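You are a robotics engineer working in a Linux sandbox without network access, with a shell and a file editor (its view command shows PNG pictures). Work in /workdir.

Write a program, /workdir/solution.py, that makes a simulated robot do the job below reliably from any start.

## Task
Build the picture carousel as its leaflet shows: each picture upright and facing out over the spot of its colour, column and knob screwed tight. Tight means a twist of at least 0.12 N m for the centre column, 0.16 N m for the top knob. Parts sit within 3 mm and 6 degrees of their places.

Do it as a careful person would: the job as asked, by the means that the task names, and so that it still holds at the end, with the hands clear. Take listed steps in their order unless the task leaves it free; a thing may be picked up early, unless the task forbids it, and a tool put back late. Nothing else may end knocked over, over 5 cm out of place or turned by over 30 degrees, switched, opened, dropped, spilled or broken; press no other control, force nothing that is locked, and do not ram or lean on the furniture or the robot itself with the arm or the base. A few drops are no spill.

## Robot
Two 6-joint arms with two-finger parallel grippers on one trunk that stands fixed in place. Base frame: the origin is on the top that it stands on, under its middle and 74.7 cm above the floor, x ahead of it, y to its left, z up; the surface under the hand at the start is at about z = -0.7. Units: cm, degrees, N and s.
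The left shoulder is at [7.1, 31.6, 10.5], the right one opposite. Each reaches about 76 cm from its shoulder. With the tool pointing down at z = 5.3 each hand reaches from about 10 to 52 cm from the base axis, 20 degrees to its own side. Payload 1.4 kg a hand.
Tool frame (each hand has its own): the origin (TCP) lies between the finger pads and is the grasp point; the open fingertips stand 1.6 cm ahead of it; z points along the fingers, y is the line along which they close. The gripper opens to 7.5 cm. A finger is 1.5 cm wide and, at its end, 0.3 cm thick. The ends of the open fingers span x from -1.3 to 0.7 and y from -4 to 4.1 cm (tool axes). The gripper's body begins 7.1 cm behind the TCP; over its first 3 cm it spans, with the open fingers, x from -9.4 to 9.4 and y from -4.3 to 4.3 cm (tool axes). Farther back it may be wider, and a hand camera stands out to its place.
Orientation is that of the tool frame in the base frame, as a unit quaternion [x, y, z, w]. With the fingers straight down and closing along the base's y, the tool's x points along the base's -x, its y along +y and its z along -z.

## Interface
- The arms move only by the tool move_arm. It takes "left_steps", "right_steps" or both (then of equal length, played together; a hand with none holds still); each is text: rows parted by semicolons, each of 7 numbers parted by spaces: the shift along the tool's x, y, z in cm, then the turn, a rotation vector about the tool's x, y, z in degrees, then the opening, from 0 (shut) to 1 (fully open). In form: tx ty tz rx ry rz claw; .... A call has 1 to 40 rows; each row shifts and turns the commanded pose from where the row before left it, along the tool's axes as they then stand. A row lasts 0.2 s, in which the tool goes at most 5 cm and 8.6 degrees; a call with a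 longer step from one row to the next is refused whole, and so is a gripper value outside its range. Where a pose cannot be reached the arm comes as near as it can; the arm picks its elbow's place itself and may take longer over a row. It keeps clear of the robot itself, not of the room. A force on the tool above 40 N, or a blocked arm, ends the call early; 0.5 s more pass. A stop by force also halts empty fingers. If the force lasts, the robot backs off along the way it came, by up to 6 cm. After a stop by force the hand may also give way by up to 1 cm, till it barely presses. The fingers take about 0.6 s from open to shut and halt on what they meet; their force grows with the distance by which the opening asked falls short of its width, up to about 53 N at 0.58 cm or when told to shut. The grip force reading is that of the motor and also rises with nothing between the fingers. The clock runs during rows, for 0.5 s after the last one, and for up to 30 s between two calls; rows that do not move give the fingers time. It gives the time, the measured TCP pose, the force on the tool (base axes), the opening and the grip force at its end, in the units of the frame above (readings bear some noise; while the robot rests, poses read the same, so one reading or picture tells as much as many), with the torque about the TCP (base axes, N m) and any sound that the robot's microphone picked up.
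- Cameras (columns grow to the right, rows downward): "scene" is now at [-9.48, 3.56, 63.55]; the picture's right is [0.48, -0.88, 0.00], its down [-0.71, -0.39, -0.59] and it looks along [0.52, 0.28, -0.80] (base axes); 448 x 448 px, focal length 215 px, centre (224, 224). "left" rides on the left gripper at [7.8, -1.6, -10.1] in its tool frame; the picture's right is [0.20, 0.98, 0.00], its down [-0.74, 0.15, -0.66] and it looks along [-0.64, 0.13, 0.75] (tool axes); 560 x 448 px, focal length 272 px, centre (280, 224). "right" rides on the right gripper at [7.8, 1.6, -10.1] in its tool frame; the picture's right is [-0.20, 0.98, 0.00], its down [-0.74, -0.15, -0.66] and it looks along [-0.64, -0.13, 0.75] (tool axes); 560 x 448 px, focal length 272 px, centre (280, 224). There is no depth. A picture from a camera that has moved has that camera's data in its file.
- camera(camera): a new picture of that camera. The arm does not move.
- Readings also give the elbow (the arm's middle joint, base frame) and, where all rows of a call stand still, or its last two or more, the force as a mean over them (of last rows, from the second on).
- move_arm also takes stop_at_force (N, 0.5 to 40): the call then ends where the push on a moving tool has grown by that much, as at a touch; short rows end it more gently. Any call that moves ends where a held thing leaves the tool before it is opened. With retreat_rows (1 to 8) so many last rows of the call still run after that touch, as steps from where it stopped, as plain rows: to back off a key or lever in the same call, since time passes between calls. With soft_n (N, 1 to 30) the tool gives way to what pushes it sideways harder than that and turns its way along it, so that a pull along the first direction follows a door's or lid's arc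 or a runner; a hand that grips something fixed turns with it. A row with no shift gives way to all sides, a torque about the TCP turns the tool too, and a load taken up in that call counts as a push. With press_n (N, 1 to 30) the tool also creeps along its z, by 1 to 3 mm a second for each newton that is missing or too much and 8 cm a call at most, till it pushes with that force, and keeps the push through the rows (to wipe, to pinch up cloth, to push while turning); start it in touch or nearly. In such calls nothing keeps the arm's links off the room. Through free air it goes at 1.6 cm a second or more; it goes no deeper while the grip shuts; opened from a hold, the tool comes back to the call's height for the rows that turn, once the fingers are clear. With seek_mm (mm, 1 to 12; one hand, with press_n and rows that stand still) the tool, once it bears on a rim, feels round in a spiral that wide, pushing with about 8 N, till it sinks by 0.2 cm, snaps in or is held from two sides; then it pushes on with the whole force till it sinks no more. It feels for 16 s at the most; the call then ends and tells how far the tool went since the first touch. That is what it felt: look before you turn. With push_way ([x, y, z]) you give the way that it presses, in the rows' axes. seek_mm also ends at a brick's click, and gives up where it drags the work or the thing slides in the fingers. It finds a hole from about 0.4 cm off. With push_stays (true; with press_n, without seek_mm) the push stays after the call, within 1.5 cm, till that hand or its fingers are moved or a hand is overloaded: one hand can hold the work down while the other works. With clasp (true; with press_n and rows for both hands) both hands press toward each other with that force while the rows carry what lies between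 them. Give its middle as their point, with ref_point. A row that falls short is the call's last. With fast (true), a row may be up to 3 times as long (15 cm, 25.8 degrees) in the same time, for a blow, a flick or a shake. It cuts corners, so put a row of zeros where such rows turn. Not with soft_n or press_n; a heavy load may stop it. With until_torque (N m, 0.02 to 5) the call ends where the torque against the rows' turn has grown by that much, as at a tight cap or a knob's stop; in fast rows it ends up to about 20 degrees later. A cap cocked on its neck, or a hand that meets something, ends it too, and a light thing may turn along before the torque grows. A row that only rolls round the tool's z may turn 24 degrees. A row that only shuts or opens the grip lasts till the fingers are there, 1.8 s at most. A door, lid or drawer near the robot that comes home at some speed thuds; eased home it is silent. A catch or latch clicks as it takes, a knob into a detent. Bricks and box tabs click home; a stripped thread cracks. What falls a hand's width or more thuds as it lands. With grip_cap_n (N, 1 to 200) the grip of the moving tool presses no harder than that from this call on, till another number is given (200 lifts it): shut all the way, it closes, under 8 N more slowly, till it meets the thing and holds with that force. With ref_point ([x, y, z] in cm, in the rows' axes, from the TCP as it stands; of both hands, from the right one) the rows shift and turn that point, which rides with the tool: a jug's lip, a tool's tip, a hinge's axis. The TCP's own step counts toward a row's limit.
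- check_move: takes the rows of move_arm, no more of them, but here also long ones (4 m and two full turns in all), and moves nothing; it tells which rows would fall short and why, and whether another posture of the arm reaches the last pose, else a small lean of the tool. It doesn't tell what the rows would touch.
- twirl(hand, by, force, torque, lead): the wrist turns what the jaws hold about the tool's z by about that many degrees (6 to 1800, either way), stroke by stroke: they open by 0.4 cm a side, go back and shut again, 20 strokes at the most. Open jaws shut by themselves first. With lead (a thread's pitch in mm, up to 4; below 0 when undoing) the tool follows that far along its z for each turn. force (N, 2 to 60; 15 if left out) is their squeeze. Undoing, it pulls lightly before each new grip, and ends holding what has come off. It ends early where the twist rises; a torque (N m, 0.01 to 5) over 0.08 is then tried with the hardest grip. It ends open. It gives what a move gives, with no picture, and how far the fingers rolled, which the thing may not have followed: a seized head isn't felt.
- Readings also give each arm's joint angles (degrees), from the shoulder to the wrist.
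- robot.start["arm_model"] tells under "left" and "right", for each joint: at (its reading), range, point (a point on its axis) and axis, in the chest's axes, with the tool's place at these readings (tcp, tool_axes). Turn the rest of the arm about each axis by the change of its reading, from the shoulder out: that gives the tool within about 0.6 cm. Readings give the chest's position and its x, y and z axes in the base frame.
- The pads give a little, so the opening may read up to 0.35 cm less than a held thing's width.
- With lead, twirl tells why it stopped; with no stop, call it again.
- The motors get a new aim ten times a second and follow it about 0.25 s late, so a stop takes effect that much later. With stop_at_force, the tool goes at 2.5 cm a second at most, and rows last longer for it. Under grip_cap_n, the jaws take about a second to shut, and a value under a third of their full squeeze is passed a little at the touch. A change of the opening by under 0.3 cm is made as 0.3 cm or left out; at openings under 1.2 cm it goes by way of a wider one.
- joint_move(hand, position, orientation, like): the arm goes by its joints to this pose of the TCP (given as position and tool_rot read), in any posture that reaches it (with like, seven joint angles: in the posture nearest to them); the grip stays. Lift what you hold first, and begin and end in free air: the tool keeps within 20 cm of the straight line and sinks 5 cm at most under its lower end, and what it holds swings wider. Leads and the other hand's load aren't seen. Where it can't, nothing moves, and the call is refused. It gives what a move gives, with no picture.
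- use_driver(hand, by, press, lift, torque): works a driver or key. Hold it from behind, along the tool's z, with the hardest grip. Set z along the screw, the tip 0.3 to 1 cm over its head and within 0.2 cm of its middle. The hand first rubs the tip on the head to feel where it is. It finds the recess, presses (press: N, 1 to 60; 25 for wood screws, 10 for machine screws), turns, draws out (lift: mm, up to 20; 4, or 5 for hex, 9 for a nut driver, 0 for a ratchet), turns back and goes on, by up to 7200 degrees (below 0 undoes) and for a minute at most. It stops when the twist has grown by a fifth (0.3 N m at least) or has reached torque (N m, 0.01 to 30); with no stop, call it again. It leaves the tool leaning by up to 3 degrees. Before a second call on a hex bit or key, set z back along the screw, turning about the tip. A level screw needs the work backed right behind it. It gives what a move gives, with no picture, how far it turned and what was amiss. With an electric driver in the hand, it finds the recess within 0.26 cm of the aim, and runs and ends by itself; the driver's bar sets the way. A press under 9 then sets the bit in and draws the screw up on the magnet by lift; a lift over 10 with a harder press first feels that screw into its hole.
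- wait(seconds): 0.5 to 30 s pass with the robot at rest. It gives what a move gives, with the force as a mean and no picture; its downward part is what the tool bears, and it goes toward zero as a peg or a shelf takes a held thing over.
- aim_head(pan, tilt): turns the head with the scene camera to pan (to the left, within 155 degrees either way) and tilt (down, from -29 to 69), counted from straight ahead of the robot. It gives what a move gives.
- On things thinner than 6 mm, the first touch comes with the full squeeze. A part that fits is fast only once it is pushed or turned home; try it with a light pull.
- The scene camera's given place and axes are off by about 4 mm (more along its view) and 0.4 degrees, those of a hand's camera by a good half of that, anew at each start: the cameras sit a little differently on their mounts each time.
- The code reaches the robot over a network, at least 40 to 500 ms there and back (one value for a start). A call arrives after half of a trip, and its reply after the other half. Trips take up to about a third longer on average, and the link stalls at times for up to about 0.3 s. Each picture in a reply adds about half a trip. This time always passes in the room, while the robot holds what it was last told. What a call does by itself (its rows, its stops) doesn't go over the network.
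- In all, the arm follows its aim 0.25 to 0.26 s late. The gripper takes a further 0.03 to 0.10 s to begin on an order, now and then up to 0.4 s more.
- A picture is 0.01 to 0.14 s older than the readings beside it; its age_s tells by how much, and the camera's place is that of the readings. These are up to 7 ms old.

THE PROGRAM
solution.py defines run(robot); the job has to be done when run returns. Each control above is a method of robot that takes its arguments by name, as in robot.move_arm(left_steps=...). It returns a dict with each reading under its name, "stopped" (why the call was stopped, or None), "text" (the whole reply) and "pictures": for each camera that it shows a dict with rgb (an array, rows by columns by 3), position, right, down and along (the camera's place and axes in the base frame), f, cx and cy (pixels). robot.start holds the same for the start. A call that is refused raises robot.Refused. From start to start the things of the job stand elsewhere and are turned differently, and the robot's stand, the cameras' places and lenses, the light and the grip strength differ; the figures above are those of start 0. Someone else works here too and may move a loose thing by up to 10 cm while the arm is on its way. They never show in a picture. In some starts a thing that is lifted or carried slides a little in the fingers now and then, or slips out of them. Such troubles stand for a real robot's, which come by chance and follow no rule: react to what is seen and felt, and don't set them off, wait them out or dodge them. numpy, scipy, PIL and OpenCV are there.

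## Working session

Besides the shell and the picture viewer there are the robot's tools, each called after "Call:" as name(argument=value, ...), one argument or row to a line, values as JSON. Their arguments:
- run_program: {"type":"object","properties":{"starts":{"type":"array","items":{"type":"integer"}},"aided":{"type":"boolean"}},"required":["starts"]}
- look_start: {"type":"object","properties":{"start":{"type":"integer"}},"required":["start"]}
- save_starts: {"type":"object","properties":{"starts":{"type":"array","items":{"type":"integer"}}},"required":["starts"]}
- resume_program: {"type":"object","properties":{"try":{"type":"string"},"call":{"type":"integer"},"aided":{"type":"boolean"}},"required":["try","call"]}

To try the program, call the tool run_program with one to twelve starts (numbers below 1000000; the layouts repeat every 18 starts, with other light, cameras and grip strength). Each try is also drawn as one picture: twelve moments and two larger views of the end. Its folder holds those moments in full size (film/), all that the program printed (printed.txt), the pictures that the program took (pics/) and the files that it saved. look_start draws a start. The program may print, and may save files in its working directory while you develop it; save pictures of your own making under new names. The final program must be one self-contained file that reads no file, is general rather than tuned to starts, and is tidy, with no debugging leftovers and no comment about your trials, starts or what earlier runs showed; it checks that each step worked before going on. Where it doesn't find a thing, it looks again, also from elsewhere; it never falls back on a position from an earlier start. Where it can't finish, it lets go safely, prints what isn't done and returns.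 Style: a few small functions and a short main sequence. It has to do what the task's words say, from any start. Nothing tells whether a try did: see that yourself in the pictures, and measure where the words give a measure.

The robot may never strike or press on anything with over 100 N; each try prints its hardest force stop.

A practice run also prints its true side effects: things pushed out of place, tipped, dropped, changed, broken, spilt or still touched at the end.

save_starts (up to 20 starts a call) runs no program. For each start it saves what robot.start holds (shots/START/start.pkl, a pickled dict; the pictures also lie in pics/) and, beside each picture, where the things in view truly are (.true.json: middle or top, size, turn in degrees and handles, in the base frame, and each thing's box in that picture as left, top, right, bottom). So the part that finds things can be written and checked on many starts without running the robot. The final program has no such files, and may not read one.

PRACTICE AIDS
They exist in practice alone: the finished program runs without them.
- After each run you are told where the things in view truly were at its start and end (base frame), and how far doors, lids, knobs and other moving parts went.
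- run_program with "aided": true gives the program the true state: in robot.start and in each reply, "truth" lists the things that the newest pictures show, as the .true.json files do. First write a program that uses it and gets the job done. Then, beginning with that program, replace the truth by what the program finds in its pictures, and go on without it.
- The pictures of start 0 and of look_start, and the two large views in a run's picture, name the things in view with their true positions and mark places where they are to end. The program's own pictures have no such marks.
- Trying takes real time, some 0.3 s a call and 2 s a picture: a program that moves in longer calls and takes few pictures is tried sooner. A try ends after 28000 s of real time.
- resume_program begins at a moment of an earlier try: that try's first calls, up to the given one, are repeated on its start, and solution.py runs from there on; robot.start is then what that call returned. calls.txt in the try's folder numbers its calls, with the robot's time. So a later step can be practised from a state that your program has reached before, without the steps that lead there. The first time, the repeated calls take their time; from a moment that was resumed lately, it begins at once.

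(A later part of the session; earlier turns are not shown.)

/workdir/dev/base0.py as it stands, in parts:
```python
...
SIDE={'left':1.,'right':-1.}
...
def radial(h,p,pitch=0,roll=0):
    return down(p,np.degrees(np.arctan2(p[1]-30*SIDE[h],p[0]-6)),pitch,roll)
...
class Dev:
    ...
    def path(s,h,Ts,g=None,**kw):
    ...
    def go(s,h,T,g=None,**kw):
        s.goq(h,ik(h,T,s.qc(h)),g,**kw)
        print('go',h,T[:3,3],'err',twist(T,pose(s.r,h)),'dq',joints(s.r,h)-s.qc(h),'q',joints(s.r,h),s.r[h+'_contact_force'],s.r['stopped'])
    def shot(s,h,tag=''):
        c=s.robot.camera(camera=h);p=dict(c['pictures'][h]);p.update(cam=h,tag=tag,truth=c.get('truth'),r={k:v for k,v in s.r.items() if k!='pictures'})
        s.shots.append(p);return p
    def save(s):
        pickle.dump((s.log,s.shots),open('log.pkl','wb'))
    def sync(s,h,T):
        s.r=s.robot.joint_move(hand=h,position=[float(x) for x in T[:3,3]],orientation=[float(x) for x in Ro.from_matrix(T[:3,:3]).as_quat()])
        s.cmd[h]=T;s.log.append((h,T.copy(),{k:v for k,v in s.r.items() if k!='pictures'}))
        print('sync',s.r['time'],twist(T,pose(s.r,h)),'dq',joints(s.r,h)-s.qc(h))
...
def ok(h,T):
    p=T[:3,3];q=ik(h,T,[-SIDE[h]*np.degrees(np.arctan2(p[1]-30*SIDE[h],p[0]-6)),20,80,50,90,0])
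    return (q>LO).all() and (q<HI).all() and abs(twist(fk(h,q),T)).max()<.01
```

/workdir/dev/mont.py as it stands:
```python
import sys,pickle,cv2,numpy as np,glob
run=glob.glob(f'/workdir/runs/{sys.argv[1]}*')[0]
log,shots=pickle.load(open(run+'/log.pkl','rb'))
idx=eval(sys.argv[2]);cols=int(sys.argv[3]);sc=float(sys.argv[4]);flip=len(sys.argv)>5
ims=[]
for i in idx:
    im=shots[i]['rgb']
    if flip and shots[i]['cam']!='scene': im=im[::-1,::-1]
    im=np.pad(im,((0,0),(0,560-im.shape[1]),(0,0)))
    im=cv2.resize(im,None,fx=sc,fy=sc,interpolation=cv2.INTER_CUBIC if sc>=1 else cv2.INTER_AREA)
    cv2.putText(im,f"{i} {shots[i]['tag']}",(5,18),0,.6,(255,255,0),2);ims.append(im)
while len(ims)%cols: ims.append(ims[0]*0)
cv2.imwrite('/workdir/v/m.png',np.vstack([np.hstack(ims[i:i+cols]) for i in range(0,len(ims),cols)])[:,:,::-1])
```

View /workdir/v/m.png

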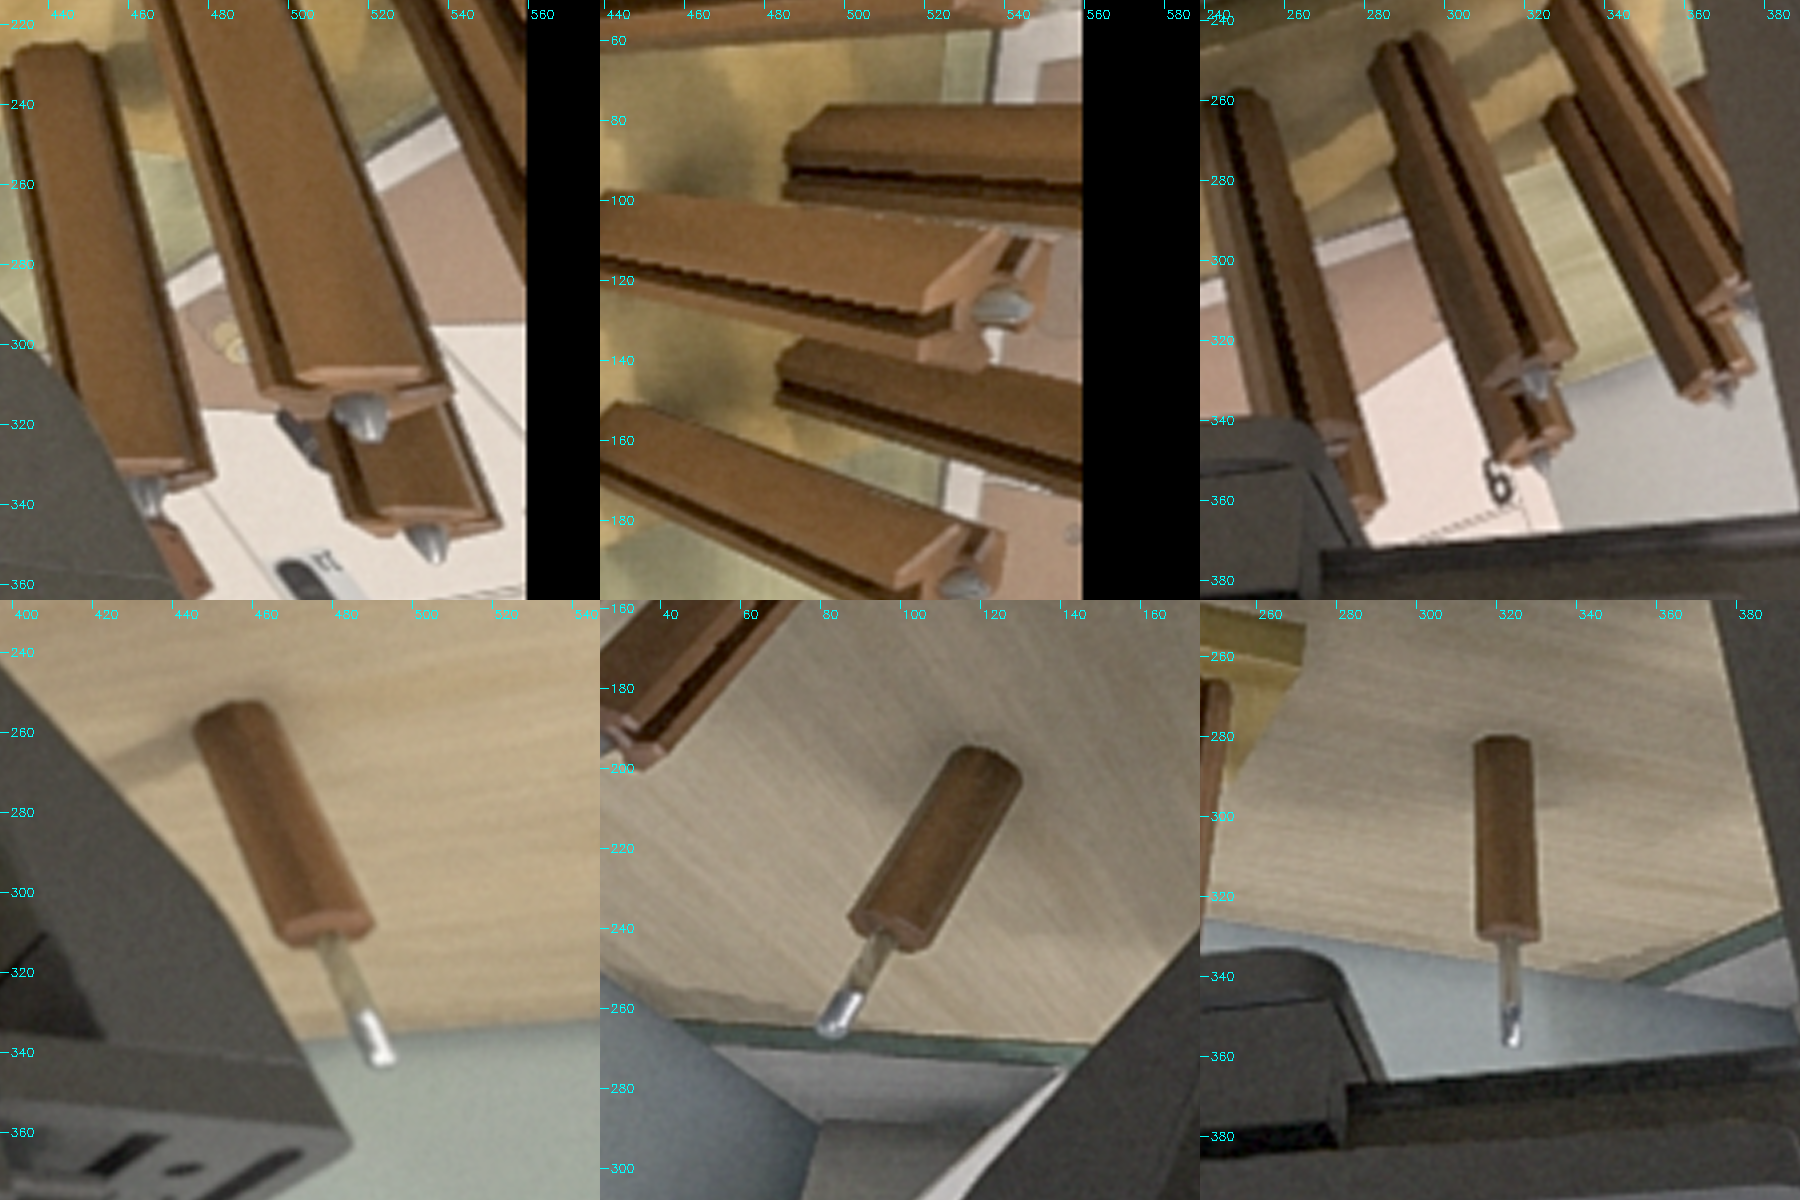

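```bash
cd /workdir && cat > dev/e5.py <<'E'
def run(robot):
    import sys
    sys.stdout=open('out.txt','w',buffering=1)
    d=Dev(robot);L='left';R='right'
    home={h:radial(h,[32,34*SIDE[h],24],30) for h in SIDE}
    d.go(L,radial(L,[39.7,29.3,17],15));d.go(R,radial(R,[39.7,-29.3,17],15))
    for h in SIDE: d.go(h,home[h]);d.sync(h,home[h])
    def look(h,T,g=None):
        if not ok(h,T): print('skip',T[:3,3]);return
        d.go(h,T,g);d.path(h,[T]*2);d.shot(h)
    for p,pi,ro in [([39,36,15],6,0),([39,41,15],7,20),([39,31,15],6,-30),([39,36,15],6,90),([39,36,15],6,-90),([42,36,15],20,0),([42,46,15],20,0),([38,50,15],12,0),([42,50,15],35,0),([33,48,10],35,0),([33,37,13],40,0)]:
        look(L,radial(L,p,pi,ro))
    d.go(L,radial(L,[28,45,16],20))
    for p,pi,ro in [([26,57,8],30,0),([28,59,6],0,0),([28,59,6],0,70),([27,36,10],0,90),([27,36,10],0,-90),([25,16,6],0,0),([25,16,6],0,70),([26,15,11],15,0)]:
        look(L,radial(L,p,pi,ro))
    d.go(L,radial(L,[32,12,16],15))
    for p,pi,ro in [([39,5,13],10,0),([39,6,6],5,20),([40,-3,13],20,30)]:
        look(L,radial(L,p,pi,ro))
    d.go(L,radial(L,[35,15,20],20));d.go(L,radial(L,[10,60,22],30))
    for p,pi,ro in [([38,-14,13],8,0),([39,-14,6],0,-30),([40,-9,6],0,-55),([30,-12,14],5,0),([24,-8,14],0,-30),([20,-8,14],0,40),([18,-12,14],20,0)]:
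        if p[0]==30: d.go(R,radial(R,[40,-14,14],15,-30))
        look(R,radial(R,p,pi,ro))
    d.go(R,radial(R,[20,-45,22],30))
    d.shot('scene')
    d.save()
E
cat dev/base0.py dev/e5.py > solution.py; cd dev; python3 -c "
from base0 import *
for h,p,pi,ro in [('left',[39,6,6],5,20),('left',[39,6,6],5,-20),('right',[39,-14,6],0,-30),('right',[40,-9,6],0,-55)]: print(h,p,ro,radial(h,p,pi,ro)@[7.8,0,-10,1])"
```

```text
left [39, 6, 6] 20 [33.96 12.96 15.32  1.  ]
left [39, 6, 6] -20 [30.82  8.65 15.32  1.  ]
right [39, -14, 6] -30 [ 34.62 -20.46  16.     1.  ]
right [40, -9, 6] -55 [ 39.55 -16.79  16.     1.  ]
```

Call:
run_program(
  starts=[2],
  aided=true,
)

```text
start 2: the program ran to its end; ended at 140 s after 97 calls; force stops 0; side effects: none; picture: runs/009_start2/film.png
truly, at the start (base frame, cm): carousel foot middle [23.8, 17.2, 1.3], turned -122.0 degrees; turntable middle [24.8, 35.8, 2.1], turned -89.0 degrees; grooved post middle [38.7, 40.8, 5.6], turned -63.0 degrees; grooved post middle [38.5, 36.0, 5.6], turned -63.0 degrees; grooved post middle [38.2, 31.3, 5.6], turned -63.0 degrees; grooved post middle [43.5, 40.6, 5.6], turned -63.0 degrees; grooved post middle [43.3, 35.8, 5.6], turned -63.0 degrees; grooved post middle [43.0, 31.0, 5.6], turned -63.0 degrees; small red picture middle [22.8, -7.5, 4.5], turned -93.0 degrees; small yellow picture middle [17.1, 1.6, 4.5], turned -93.0 degrees; small green picture middle [29.5, 0.9, 4.5], turned -93.0 degrees; small blue picture middle [16.6, -7.1, 4.5], turned -93.0 degrees; small orange picture middle [29.0, -7.9, 4.5], turned -93.0 degrees; small purple picture middle [23.3, 1.3, 4.5], turned -93.0 degrees; carousel roof middle [27.8, 59.2, 0.7], turned -3.0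 degrees; brass collar middle [39.0, -7.1, 0.7], turned 88.0 degrees
truly, at the end (base frame, cm): carousel foot middle [23.8, 17.2, 1.3], turned -122.0 degrees; nylon glide middle [39.2, 0.3, 0.8], turned 88.0 degrees; nylon glide middle [39.1, -3.3, 0.8], turned 88.0 degrees; turntable middle [24.8, 35.8, 2.1], turned -89.0 degrees; grooved post middle [38.7, 40.8, 5.6], turned -63.0 degrees; grooved post middle [38.5, 36.0, 5.6], turned -63.0 degrees; grooved post middle [33.1, 34.1, 2.5], turned -127.0 degrees; grooved post middle [43.5, 40.6, 5.6], turned -63.0 degrees; grooved post middle [43.3, 35.8, 5.6], turned -63.0 degrees; grooved post middle [42.9, 31.0, 5.6], turned -64.0 degrees; small red picture middle [22.8, -7.5, 4.5], turned -93.0 degrees; small yellow picture middle [17.1, 1.6, 4.5], turned -93.0 degrees; small green picture middle [29.5, 0.9, 4.5], turned -93.0 degrees; small blue picture middle [16.6, -7.1, 4.5], turned -93.0 degrees; small orange picture middle [29.0, -7.9, 4.5], turned -93.0 degrees; small purple picture middle [23.3, 1.3, 4.5], turned -93.0 degrees
```

```bash
cd /workdir && grep -E '!|skip' runs/009*/out.txt; python3 dev/mont.py 009 "[0,1,3,7,9,11,14,17,20,22,23,24]" 4 .88 f
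```

```text
   ! left hand out of reach, approached as far as the arm can: row 8 (row 8: joint 6 at its end (1 is at the shoulder); short by 0.2 cm and 3.0 degrees)
   ! left hand out of reach, approached as far as the arm can: row 1 (row 1: joint 6 at its end (1 is at the shoulder); short by 0.3 cm and 5.0 degrees)
   ! left hand out of reach, approached as far as the arm can: row 5 (row 5: joint 4 at its end (1 is at the shoulder); short by 1.9 cm and 1.0 degrees)
skip [33. 37. 13.]
   ! left hand out of reach, approached as far as the arm can: row 2 (row 2: joint 4 at its end (1 is at the shoulder); short by 1.1 cm and 2.0 degrees)
   ! left hand out of reach, approached as far as the arm can: row 2 (row 2: joint 4 at its end (1 is at the shoulder); short by 2.2 cm and 3.0 degrees)
   ! left hand out of reach, approached as far as the arm can: row 7 (row 7: joint 6 at its end (1 is at the shoulder); short by 0.1 cm and 4.0 degrees)
   ! left hand out of reach, approached as far as the arm can: row 1 (row 1: joint 6 at its end (1 is at the shoulder); short by 2.8 cm and 6.0 degrees)
   ! left hand out of reach, approached as far as the arm can: row 28 (row 28: joint 4 at its end (1 is at the shoulder); short by 0.3 cm and 3.0 degrees)
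   ! left hand out of reach, approached as far as the arm can: row 5 (row 5: joint 6 at its end (1 is at the shoulder); short by 0.1 cm and 5.0 degrees)
```

View /workdir/v/m.png

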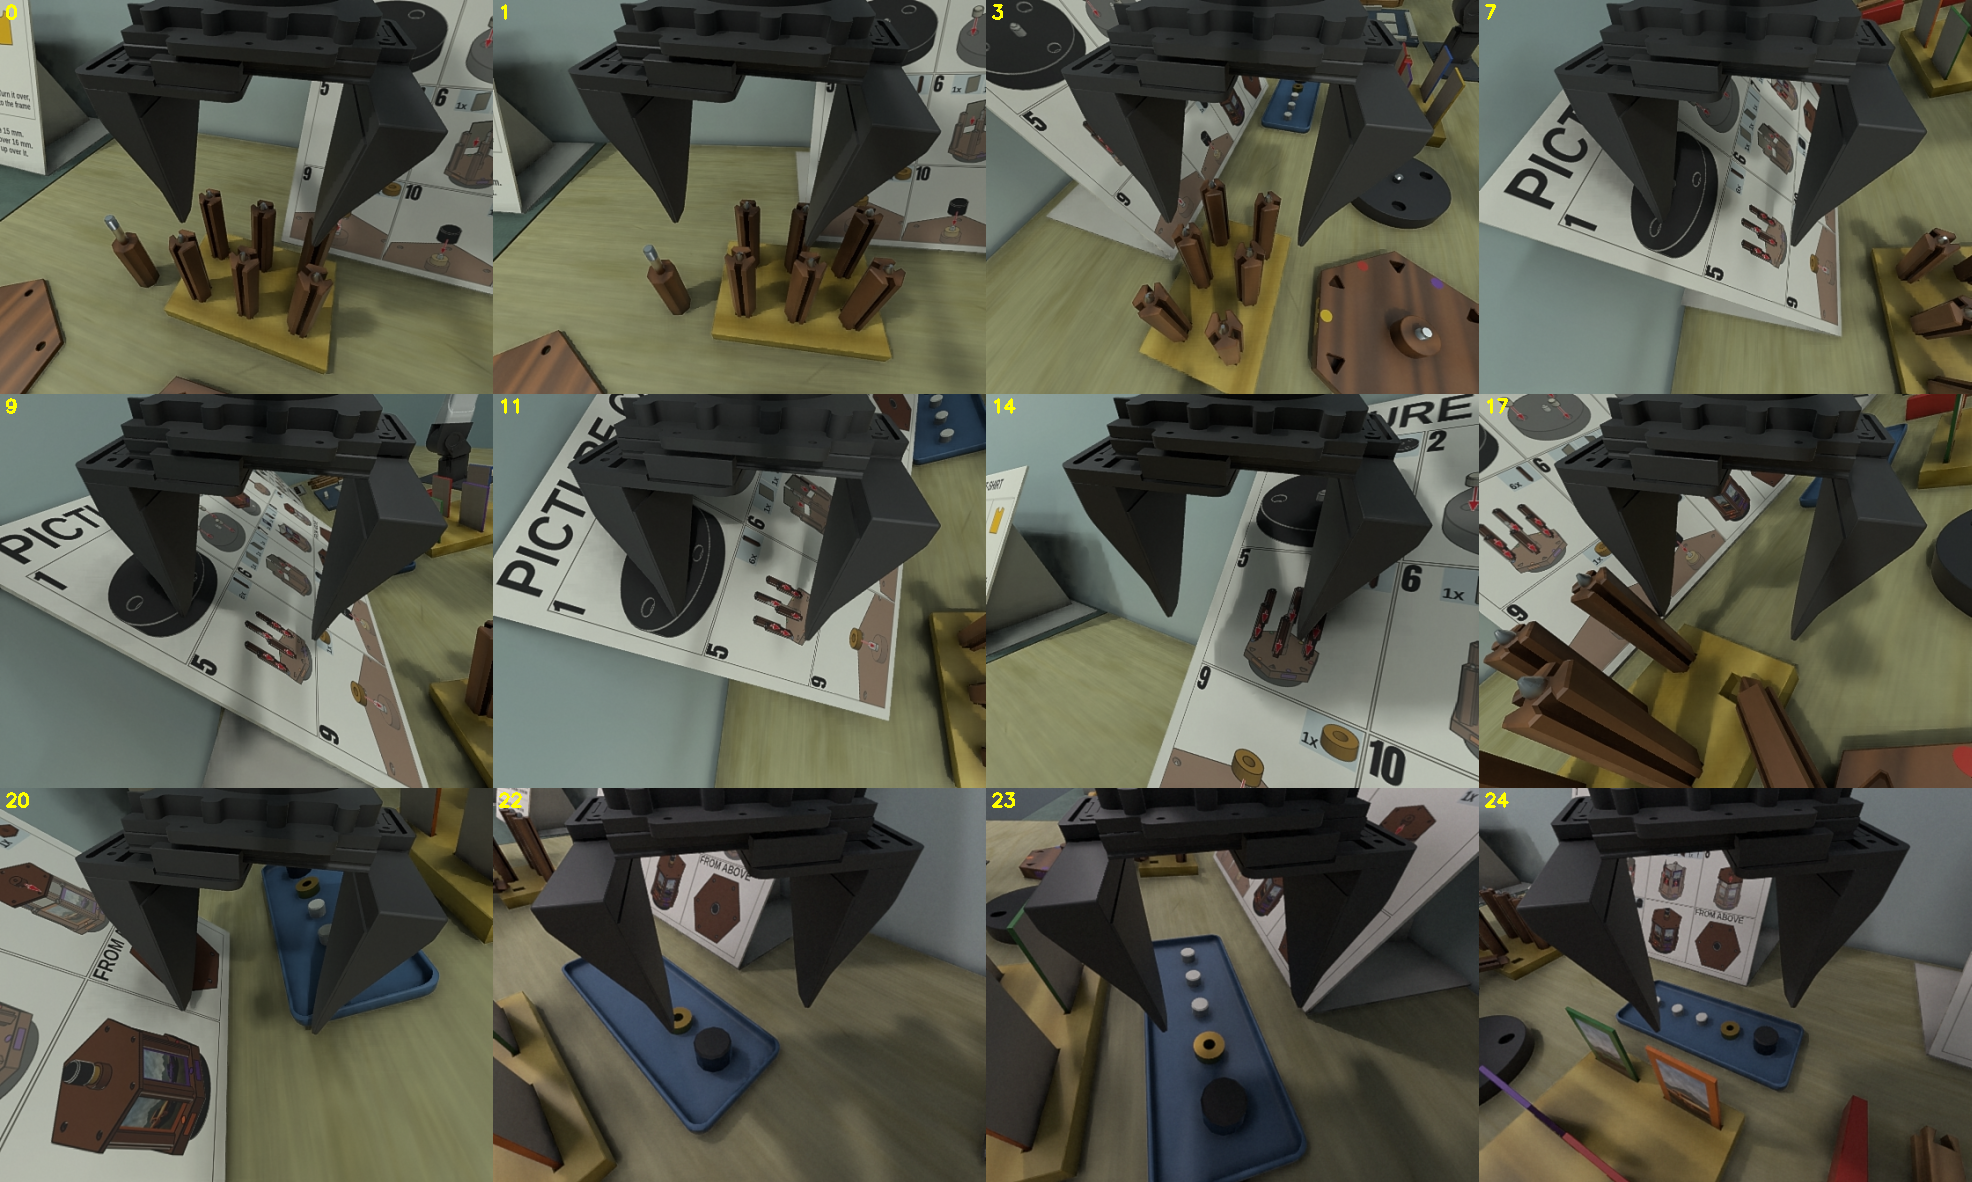

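```bash
cd /workdir; ls; ls dev runs; cat dev/base0.py; cat dev/e5.py; head -c 3000 runs/009_start2/out.txt
```

```text
dev
kin0.py
pics
runs
shots
solution.py
start0
tab.py
v
dev:
base0.py
cal.pkl
cal1.py
cal2.pkl
cal2.py
crop.py
e1.py
e2.py
e3.py
e4.py
e5.py
g1.py
g2.py
g3.py
mont.py
vis0.py

runs:
002_start1
003_start0
004_start0
005_start0
005_start1
005_start18
006_start0
006_start18
007_start0
008_start10
008_start14
008_start32
009_start2
import numpy as np, time, os, pickle
from scipy.spatial.transform import Rotation as Ro
np.set_printoptions(precision=2,suppress=True,linewidth=200)
SIDE={'left':1.,'right':-1.}
def rot(axis,deg):
    c,s=np.cos(np.radians(deg)),np.sin(np.radians(deg))
    i,j={'x':(1,2),'y':(2,0),'z':(0,1)}[axis]
    T=np.eye(4);T[i,i]=T[j,j]=c;T[j,i]=s;T[i,j]=-s
    return T
def shift(x,y=None,z=None):
    T=np.eye(4);T[:3,3]=x if y is None else (x,y,z);return T
inv=np.linalg.inv
def fk(h,q):
    s=SIDE[h]
    return (shift(6,30*s,10.5)@rot('z',-s*q[0])@shift(2,0,0)@rot('y',q[1])@shift(0,0,26.4)@rot('y',q[2]-90)@shift(24.5,0,6)@rot('y',q[3])
      @shift(7.4,0,0)@rot('z',s*(q[4]-90))@rot('x',-s*q[5])@shift(16.63,0,-4.4)@rot('y',90))
def twist(A,B):
    return np.r_[B[:3,3]-A[:3,3],Ro.from_matrix(B[:3,:3]@A[:3,:3].T).as_rotvec(degrees=True)]
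def jac(h,q):
    T=fk(h,q);return np.array([twist(T,fk(h,q+e*.01))/.01 for e in np.eye(6)]).T
def ik(h,T,q):
    q=np.array(q,float)
    for i in range(40):
        e=twist(fk(h,q),T)
        if abs(e).max()<1e-4:break
        d=np.linalg.solve(jac(h,q),e);q+=d*min(1,15/abs(d).max())
    return q
def pose(r,h):
    T=shift(r[h+'_position']);T[:3,:3]=Ro.from_quat(r[h+'_tool_rot']).as_matrix();return T
def joints(r,h): return np.delete(np.array(r[h+'_joint angles']),2)
def down(p,yaw=0,pitch=0,roll=0):
    return shift(p)@rot('z',yaw)@rot('y',180-pitch)@rot('z',roll)
def radial(h,p,pitch=0,roll=0):
    return down(p,np.degrees(np.arctan2(p[1]-30*SIDE[h],p[0]-6)),pitch,roll)
def row(A,B,g):
    D=inv(A)@B
    return ' '.join('%.5f'%x for x in [*D[:3,3],*Ro.from_matrix(D[:3,:3]).as_rotvec(degrees=True),g])
class Dev:
    def __init__(s,robot):
        s.robot=robot;s.r=robot.start;s.cmd={h:pose(s.r,h) for h in SIDE};s.g={h:1 for h in SIDE};s.log=[];s.shots=[]
    def qc(s,h): return ik(h,s.cmd[h],joints(s.r,h))
    def path(s,h,Ts,g=None,**kw):
        if g is not None:s.g[h]=g
        rows=[]
        for T in Ts: rows.append(row(s.cmd[h],T,s.g[h]));s.cmd[h]=T
        for i in range(0,len(rows),40):
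            s.r=s.robot.move_arm(**{h+'_steps':';'.join(rows[i:i+40])},**kw)
        s.log.append((h,s.cmd[h].copy(),{k:v for k,v in s.r.items() if k!='pictures'}))
        for l in s.r['text'].split('\n'):
            if not l.startswith(('time','left_','right_','chest','head')) and 'joints allow' not in l:print('   !',l)
    def goq(s,h,q1,g=None,step=5,**kw):
        q0=s.qc(h);n=int(max(1,np.ceil(abs(q1-q0).max()/step)))
        while 1:
            Ts=[fk(h,q0+(q1-q0)*i/n) for i in range(n+1)]
            tw=np.array([twist(a,b) for a,b in zip(Ts,Ts[1:])])
            if np.linalg.norm(tw[:,:3],axis=1).max()<4 and np.linalg.norm(tw[:,3:],axis=1).max()<8:break
            n+=1
        s.path(h,Ts[1:],g,**kw)
    def go(s,h,T,g=None,**kw):
        s.goq(h,ik(h,T,s.qc(h)),g,**kw)
        print('go',h,T[:3,3],'err',twist(T,pose(s.r,h)),'dq',joints(s.r,h)-s.qc(h),'q',joints(s.r,h),s.r[h+'_contact_force'],s.r['stopped'])
    def shot(s,h,tag=''):
        c=s.robot.camera(camera=h);p=dict(c['pictures'][h]);p.update(cam=h,tag=tag,truth=c.get('truth'),r={k:v for k,v in s.r.items() if k!='pictures'})
        s.shots.append(p);return p
    def save(s):
        pickle.dump((s.log,s.shots),open('log.pkl','wb'))
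    def sync(s,h,T):
        s.r=s.robot.joint_move(hand=h,position=[float(x) for x in T[:3,3]],orientation=[float(x) for x in Ro.from_matrix(T[:3,:3]).as_quat()])
        s.cmd[h]=T;s.log.append((h,T.copy(),{k:v for k,v in s.r.items() if k!='pictures'}))
        print('sync',s.r['time'],twist(T,pose(s.r,h)),'dq',joints(s.r,h)-s.qc(h))
LO=np.array([-145,-40,5,-85,5,-115]);HI=np.array([170,115,128,85,175,115])
def ok(h,T):
    p=T[:3,3];q=ik(h,T,[-SIDE[h]*np.degrees(np.arctan2(p[1]-30*SIDE[h],p[0]-6)),20,80,50,90,0])
    return (q>LO).all() and (q<HI).all() and abs(twist(fk(h,q),T)).max()<.01
def run(robot):
    import sys
    sys.stdout=open('out.txt','w',buffering=1)
    d=Dev(robot);L='left';R='right'
    home={h:radial(h,[32,34*SIDE[h],24],30) for h in SIDE}
    d.go(L,radial(L,[39.7,29.3,17],15));d.go(R,radial(R,[39.7,-29.3,17],15))
    for h in SIDE: d.go(h,home[h]);d.sync(h,home[h])
    def look(h,T,g=None):
        if not ok(h,T): print('skip',T[:3,3]);return
        d.go(h,T,g);d.path(h,[T]*2);d.shot(h)
    for p,pi,ro in [([39,36,15],6,0),([39,41,15],7,20),([39,31,15],6,-30),([39,36,15],6,90),([39,36,15],6,-90),([42,36,15],20,0),([42,46,15],20,0),([38,50,15],12,0),([42,50,15],35,0),([33,48,10],35,0),([33,37,13],40,0)]:
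        look(L,radial(L,p,pi,ro))
    d.go(L,radial(L,[28,45,16],20))
    for p,pi,ro in [([26,57,8],30,0),([28,59,6],0,0),([28,59,6],0,70),([27,36,10],0,90),([27,36,10],0,-90),([25,16,6],0,0),([25,16,6],0,70),([26,15,11],15,0)]:
        look(L,radial(L,p,pi,ro))
    d.go(L,radial(L,[32,12,16],15))
    for p,pi,ro in [([39,5,13],10,0),([39,6,6],5,20),([40,-3,13],20,30)]:
        look(L,radial(L,p,pi,ro))
    d.go(L,radial(L,[35,15,20],20));d.go(L,radial(L,[10,60,22],30))
    for p,pi,ro in [([38,-14,13],8,0),([39,-14,6],0,-30),([40,-9,6],0,-55),([30,-12,14],5,0),([24,-8,14],0,-30),([20,-8,14],0,40),([18,-12,14],20,0)]:
        if p[0]==30: d.go(R,radial(R,[40,-14,14],15,-30))
        look(R,radial(R,p,pi,ro))
    d.go(R,radial(R,[20,-45,22],30))
    d.shot('scene')
    d.save()
go left [39.7 29.3 17. ] err [-0.07 -0.13  0.09 -1.1   0.99  0.81] dq [-0.29  0.78 -1.28  1.39 -1.    0.7 ] q [ 0.9 11.7 80.3 73.9 89.   0.7] [3.2, 0.4, 1.9] None
go right [ 39.7 -29.3  17. ] err [-0.21  0.09  0.05  0.97  1.12 -0.71] dq [-0.29  0.68 -0.98  1.49 -0.8   0.7 ] q [ 0.9 11.6 80.6 74.  89.2  0.7] [3.3, -0.4, 2.2] None
go left [32. 34. 24.] err [ 0.11 -0.43  0.24 -0.49  0.22 -0.8 ] dq [ 0.65  0.62 -1.14  0.82 -0.4   0.2 ] q [ -8.1 -13.9  91.4  72.8  89.6   0.2] [2.0, 0.5, 3.7] None
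sync 5.7 [ 0.04 -0.39  0.07 -0.54  0.58 -0.69] dq [ 0.55  0.52 -0.84  0.82 -0.4   0.1 ]
go right [ 32. -34.  24.] err [ 0.41  0.28  0.36  0.43 -0.98  0.21] dq [ 0.55  0.22 -0.74 -0.38 -0.3   0.6 ] q [ -8.2 -14.3  91.8  71.6  89.7   0.6] [1.2, 1.3, 2.8] None
sync 8.7 [ 0.4   0.27  0.3   0.36 -0.86  0.07] dq [ 0.45  0.22 -0.64 -0.38 -0.3   0.6 ]
go left [39. 36. 15.] err [-0.12 -0.21 -0.24  0.16 -0.2   0.16] dq [ 0.3  -0.73  1.46 -1.03  0.1   0.5 ] q [-10.   18.   77.7  78.   90.1   0.5] [-3.4, -1.8, -3.6] None
go left [39. 41. 15.] err [-0.3  -0.33  0.15 -0.21 -0.3   1.43] dq [ 0.2  -0.86  0.89 -0.14 -0.08  1.68] q [-15.9  19.3  75.2  78.4  90.2 -16. ] [-3.9, -1.9, -2.9] None
go left [39. 31. 15.] err [ 0.27  0.44 -0.41  0.43  0.78 -1.52] dq [-0.27  1.48 -1.08  0.29  0.38 -1.83] q [-5.6 17.7 78.6 78.4 90.  24.6] [4.9, 1.7, 1.8] None
go left [39. 36. 15.] err [-0.02  0.03 -0.42 -0.86  1.27  2.34] dq [-0.37  1.69 -1.13  0.98 -0.62  2.07] q [ -2.8  10.9  88.1  76.6  90.2 -80.1] [3.7, 0.8, 1.7] None
   ! left hand out of reach, approached as far as the arm can: row 8 (row 8: joint 6 at its end (1 is at the shoulder); short by 0.2 cm and 3.0 degrees)
go left [39. 36. 15.] err [  2.42   0.92  -0.24 -13.75  -1.75 148.35] dq [ 13.58   1.49  -1.03   0.78   1.02 162.43] q [  -4.6   10.7   88.2   76.4   90.2 -115.4] [4.3, -0.4, -0.1] None
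   ! left hand out of reach, approached as far as the arm can: row 1 (row 1: joint 6 at its end (1 is at the shoulder); short by 0.3 cm and 5.0 degrees)
go left [42. 36. 15.] err [  -0.56    0.9    -0.23   23.74   13.24 -117.65] dq [   4.86   -0.96    2.42   13.95    0.2  -115.4 ] q [  -4.6   10.7   88.3   76.4   90.2 -115.4] [4.8, -0.4, 2.6] None
go left [42. 46. 15.] err [   8.13  -14.04    0.67   27.35   11.91 -121.12] dq [ 27.06   7.99 -11.19  11.5    0.1  -98.3 ] q [  3.1  26.4  66.1  75.8  90.1 -98.3] [-3.5, 0.9, -3.0] None
go left [38. 50. 15.] err [  17.88  -17.52    3.22   29.55    8.94 -119.5 ] dq [ 36.61  19.78 -34.16   9.08   7.3  -88.3 ] q [  4.6  42.6  36.3  83.8  97.3 -88.3] [-9.0, -0.1, -2.0] None
go left [42. 50. 15.] err [  12.62  -18.9     3.25   34.77   12.17 -115.13] dq [ 28.75  26.55 -46.7   36.64 -11.9  -93.8 ] q [ -0.3  34.8  47.5  79.2  78.1 -93.8] [2.2, 1.4, 8.1] None
   ! left hand out of reach, approached as far as the arm can: row 5 (row 5: joint 4 at its end (1 is at the shoulder); short by 1.9 cm and 1.0 degrees)
go left [33. 48. 10.] err [  24.61  -14.13    9.25   35.92    3.58 -120.23] dq [ 27.19  53.5  
```

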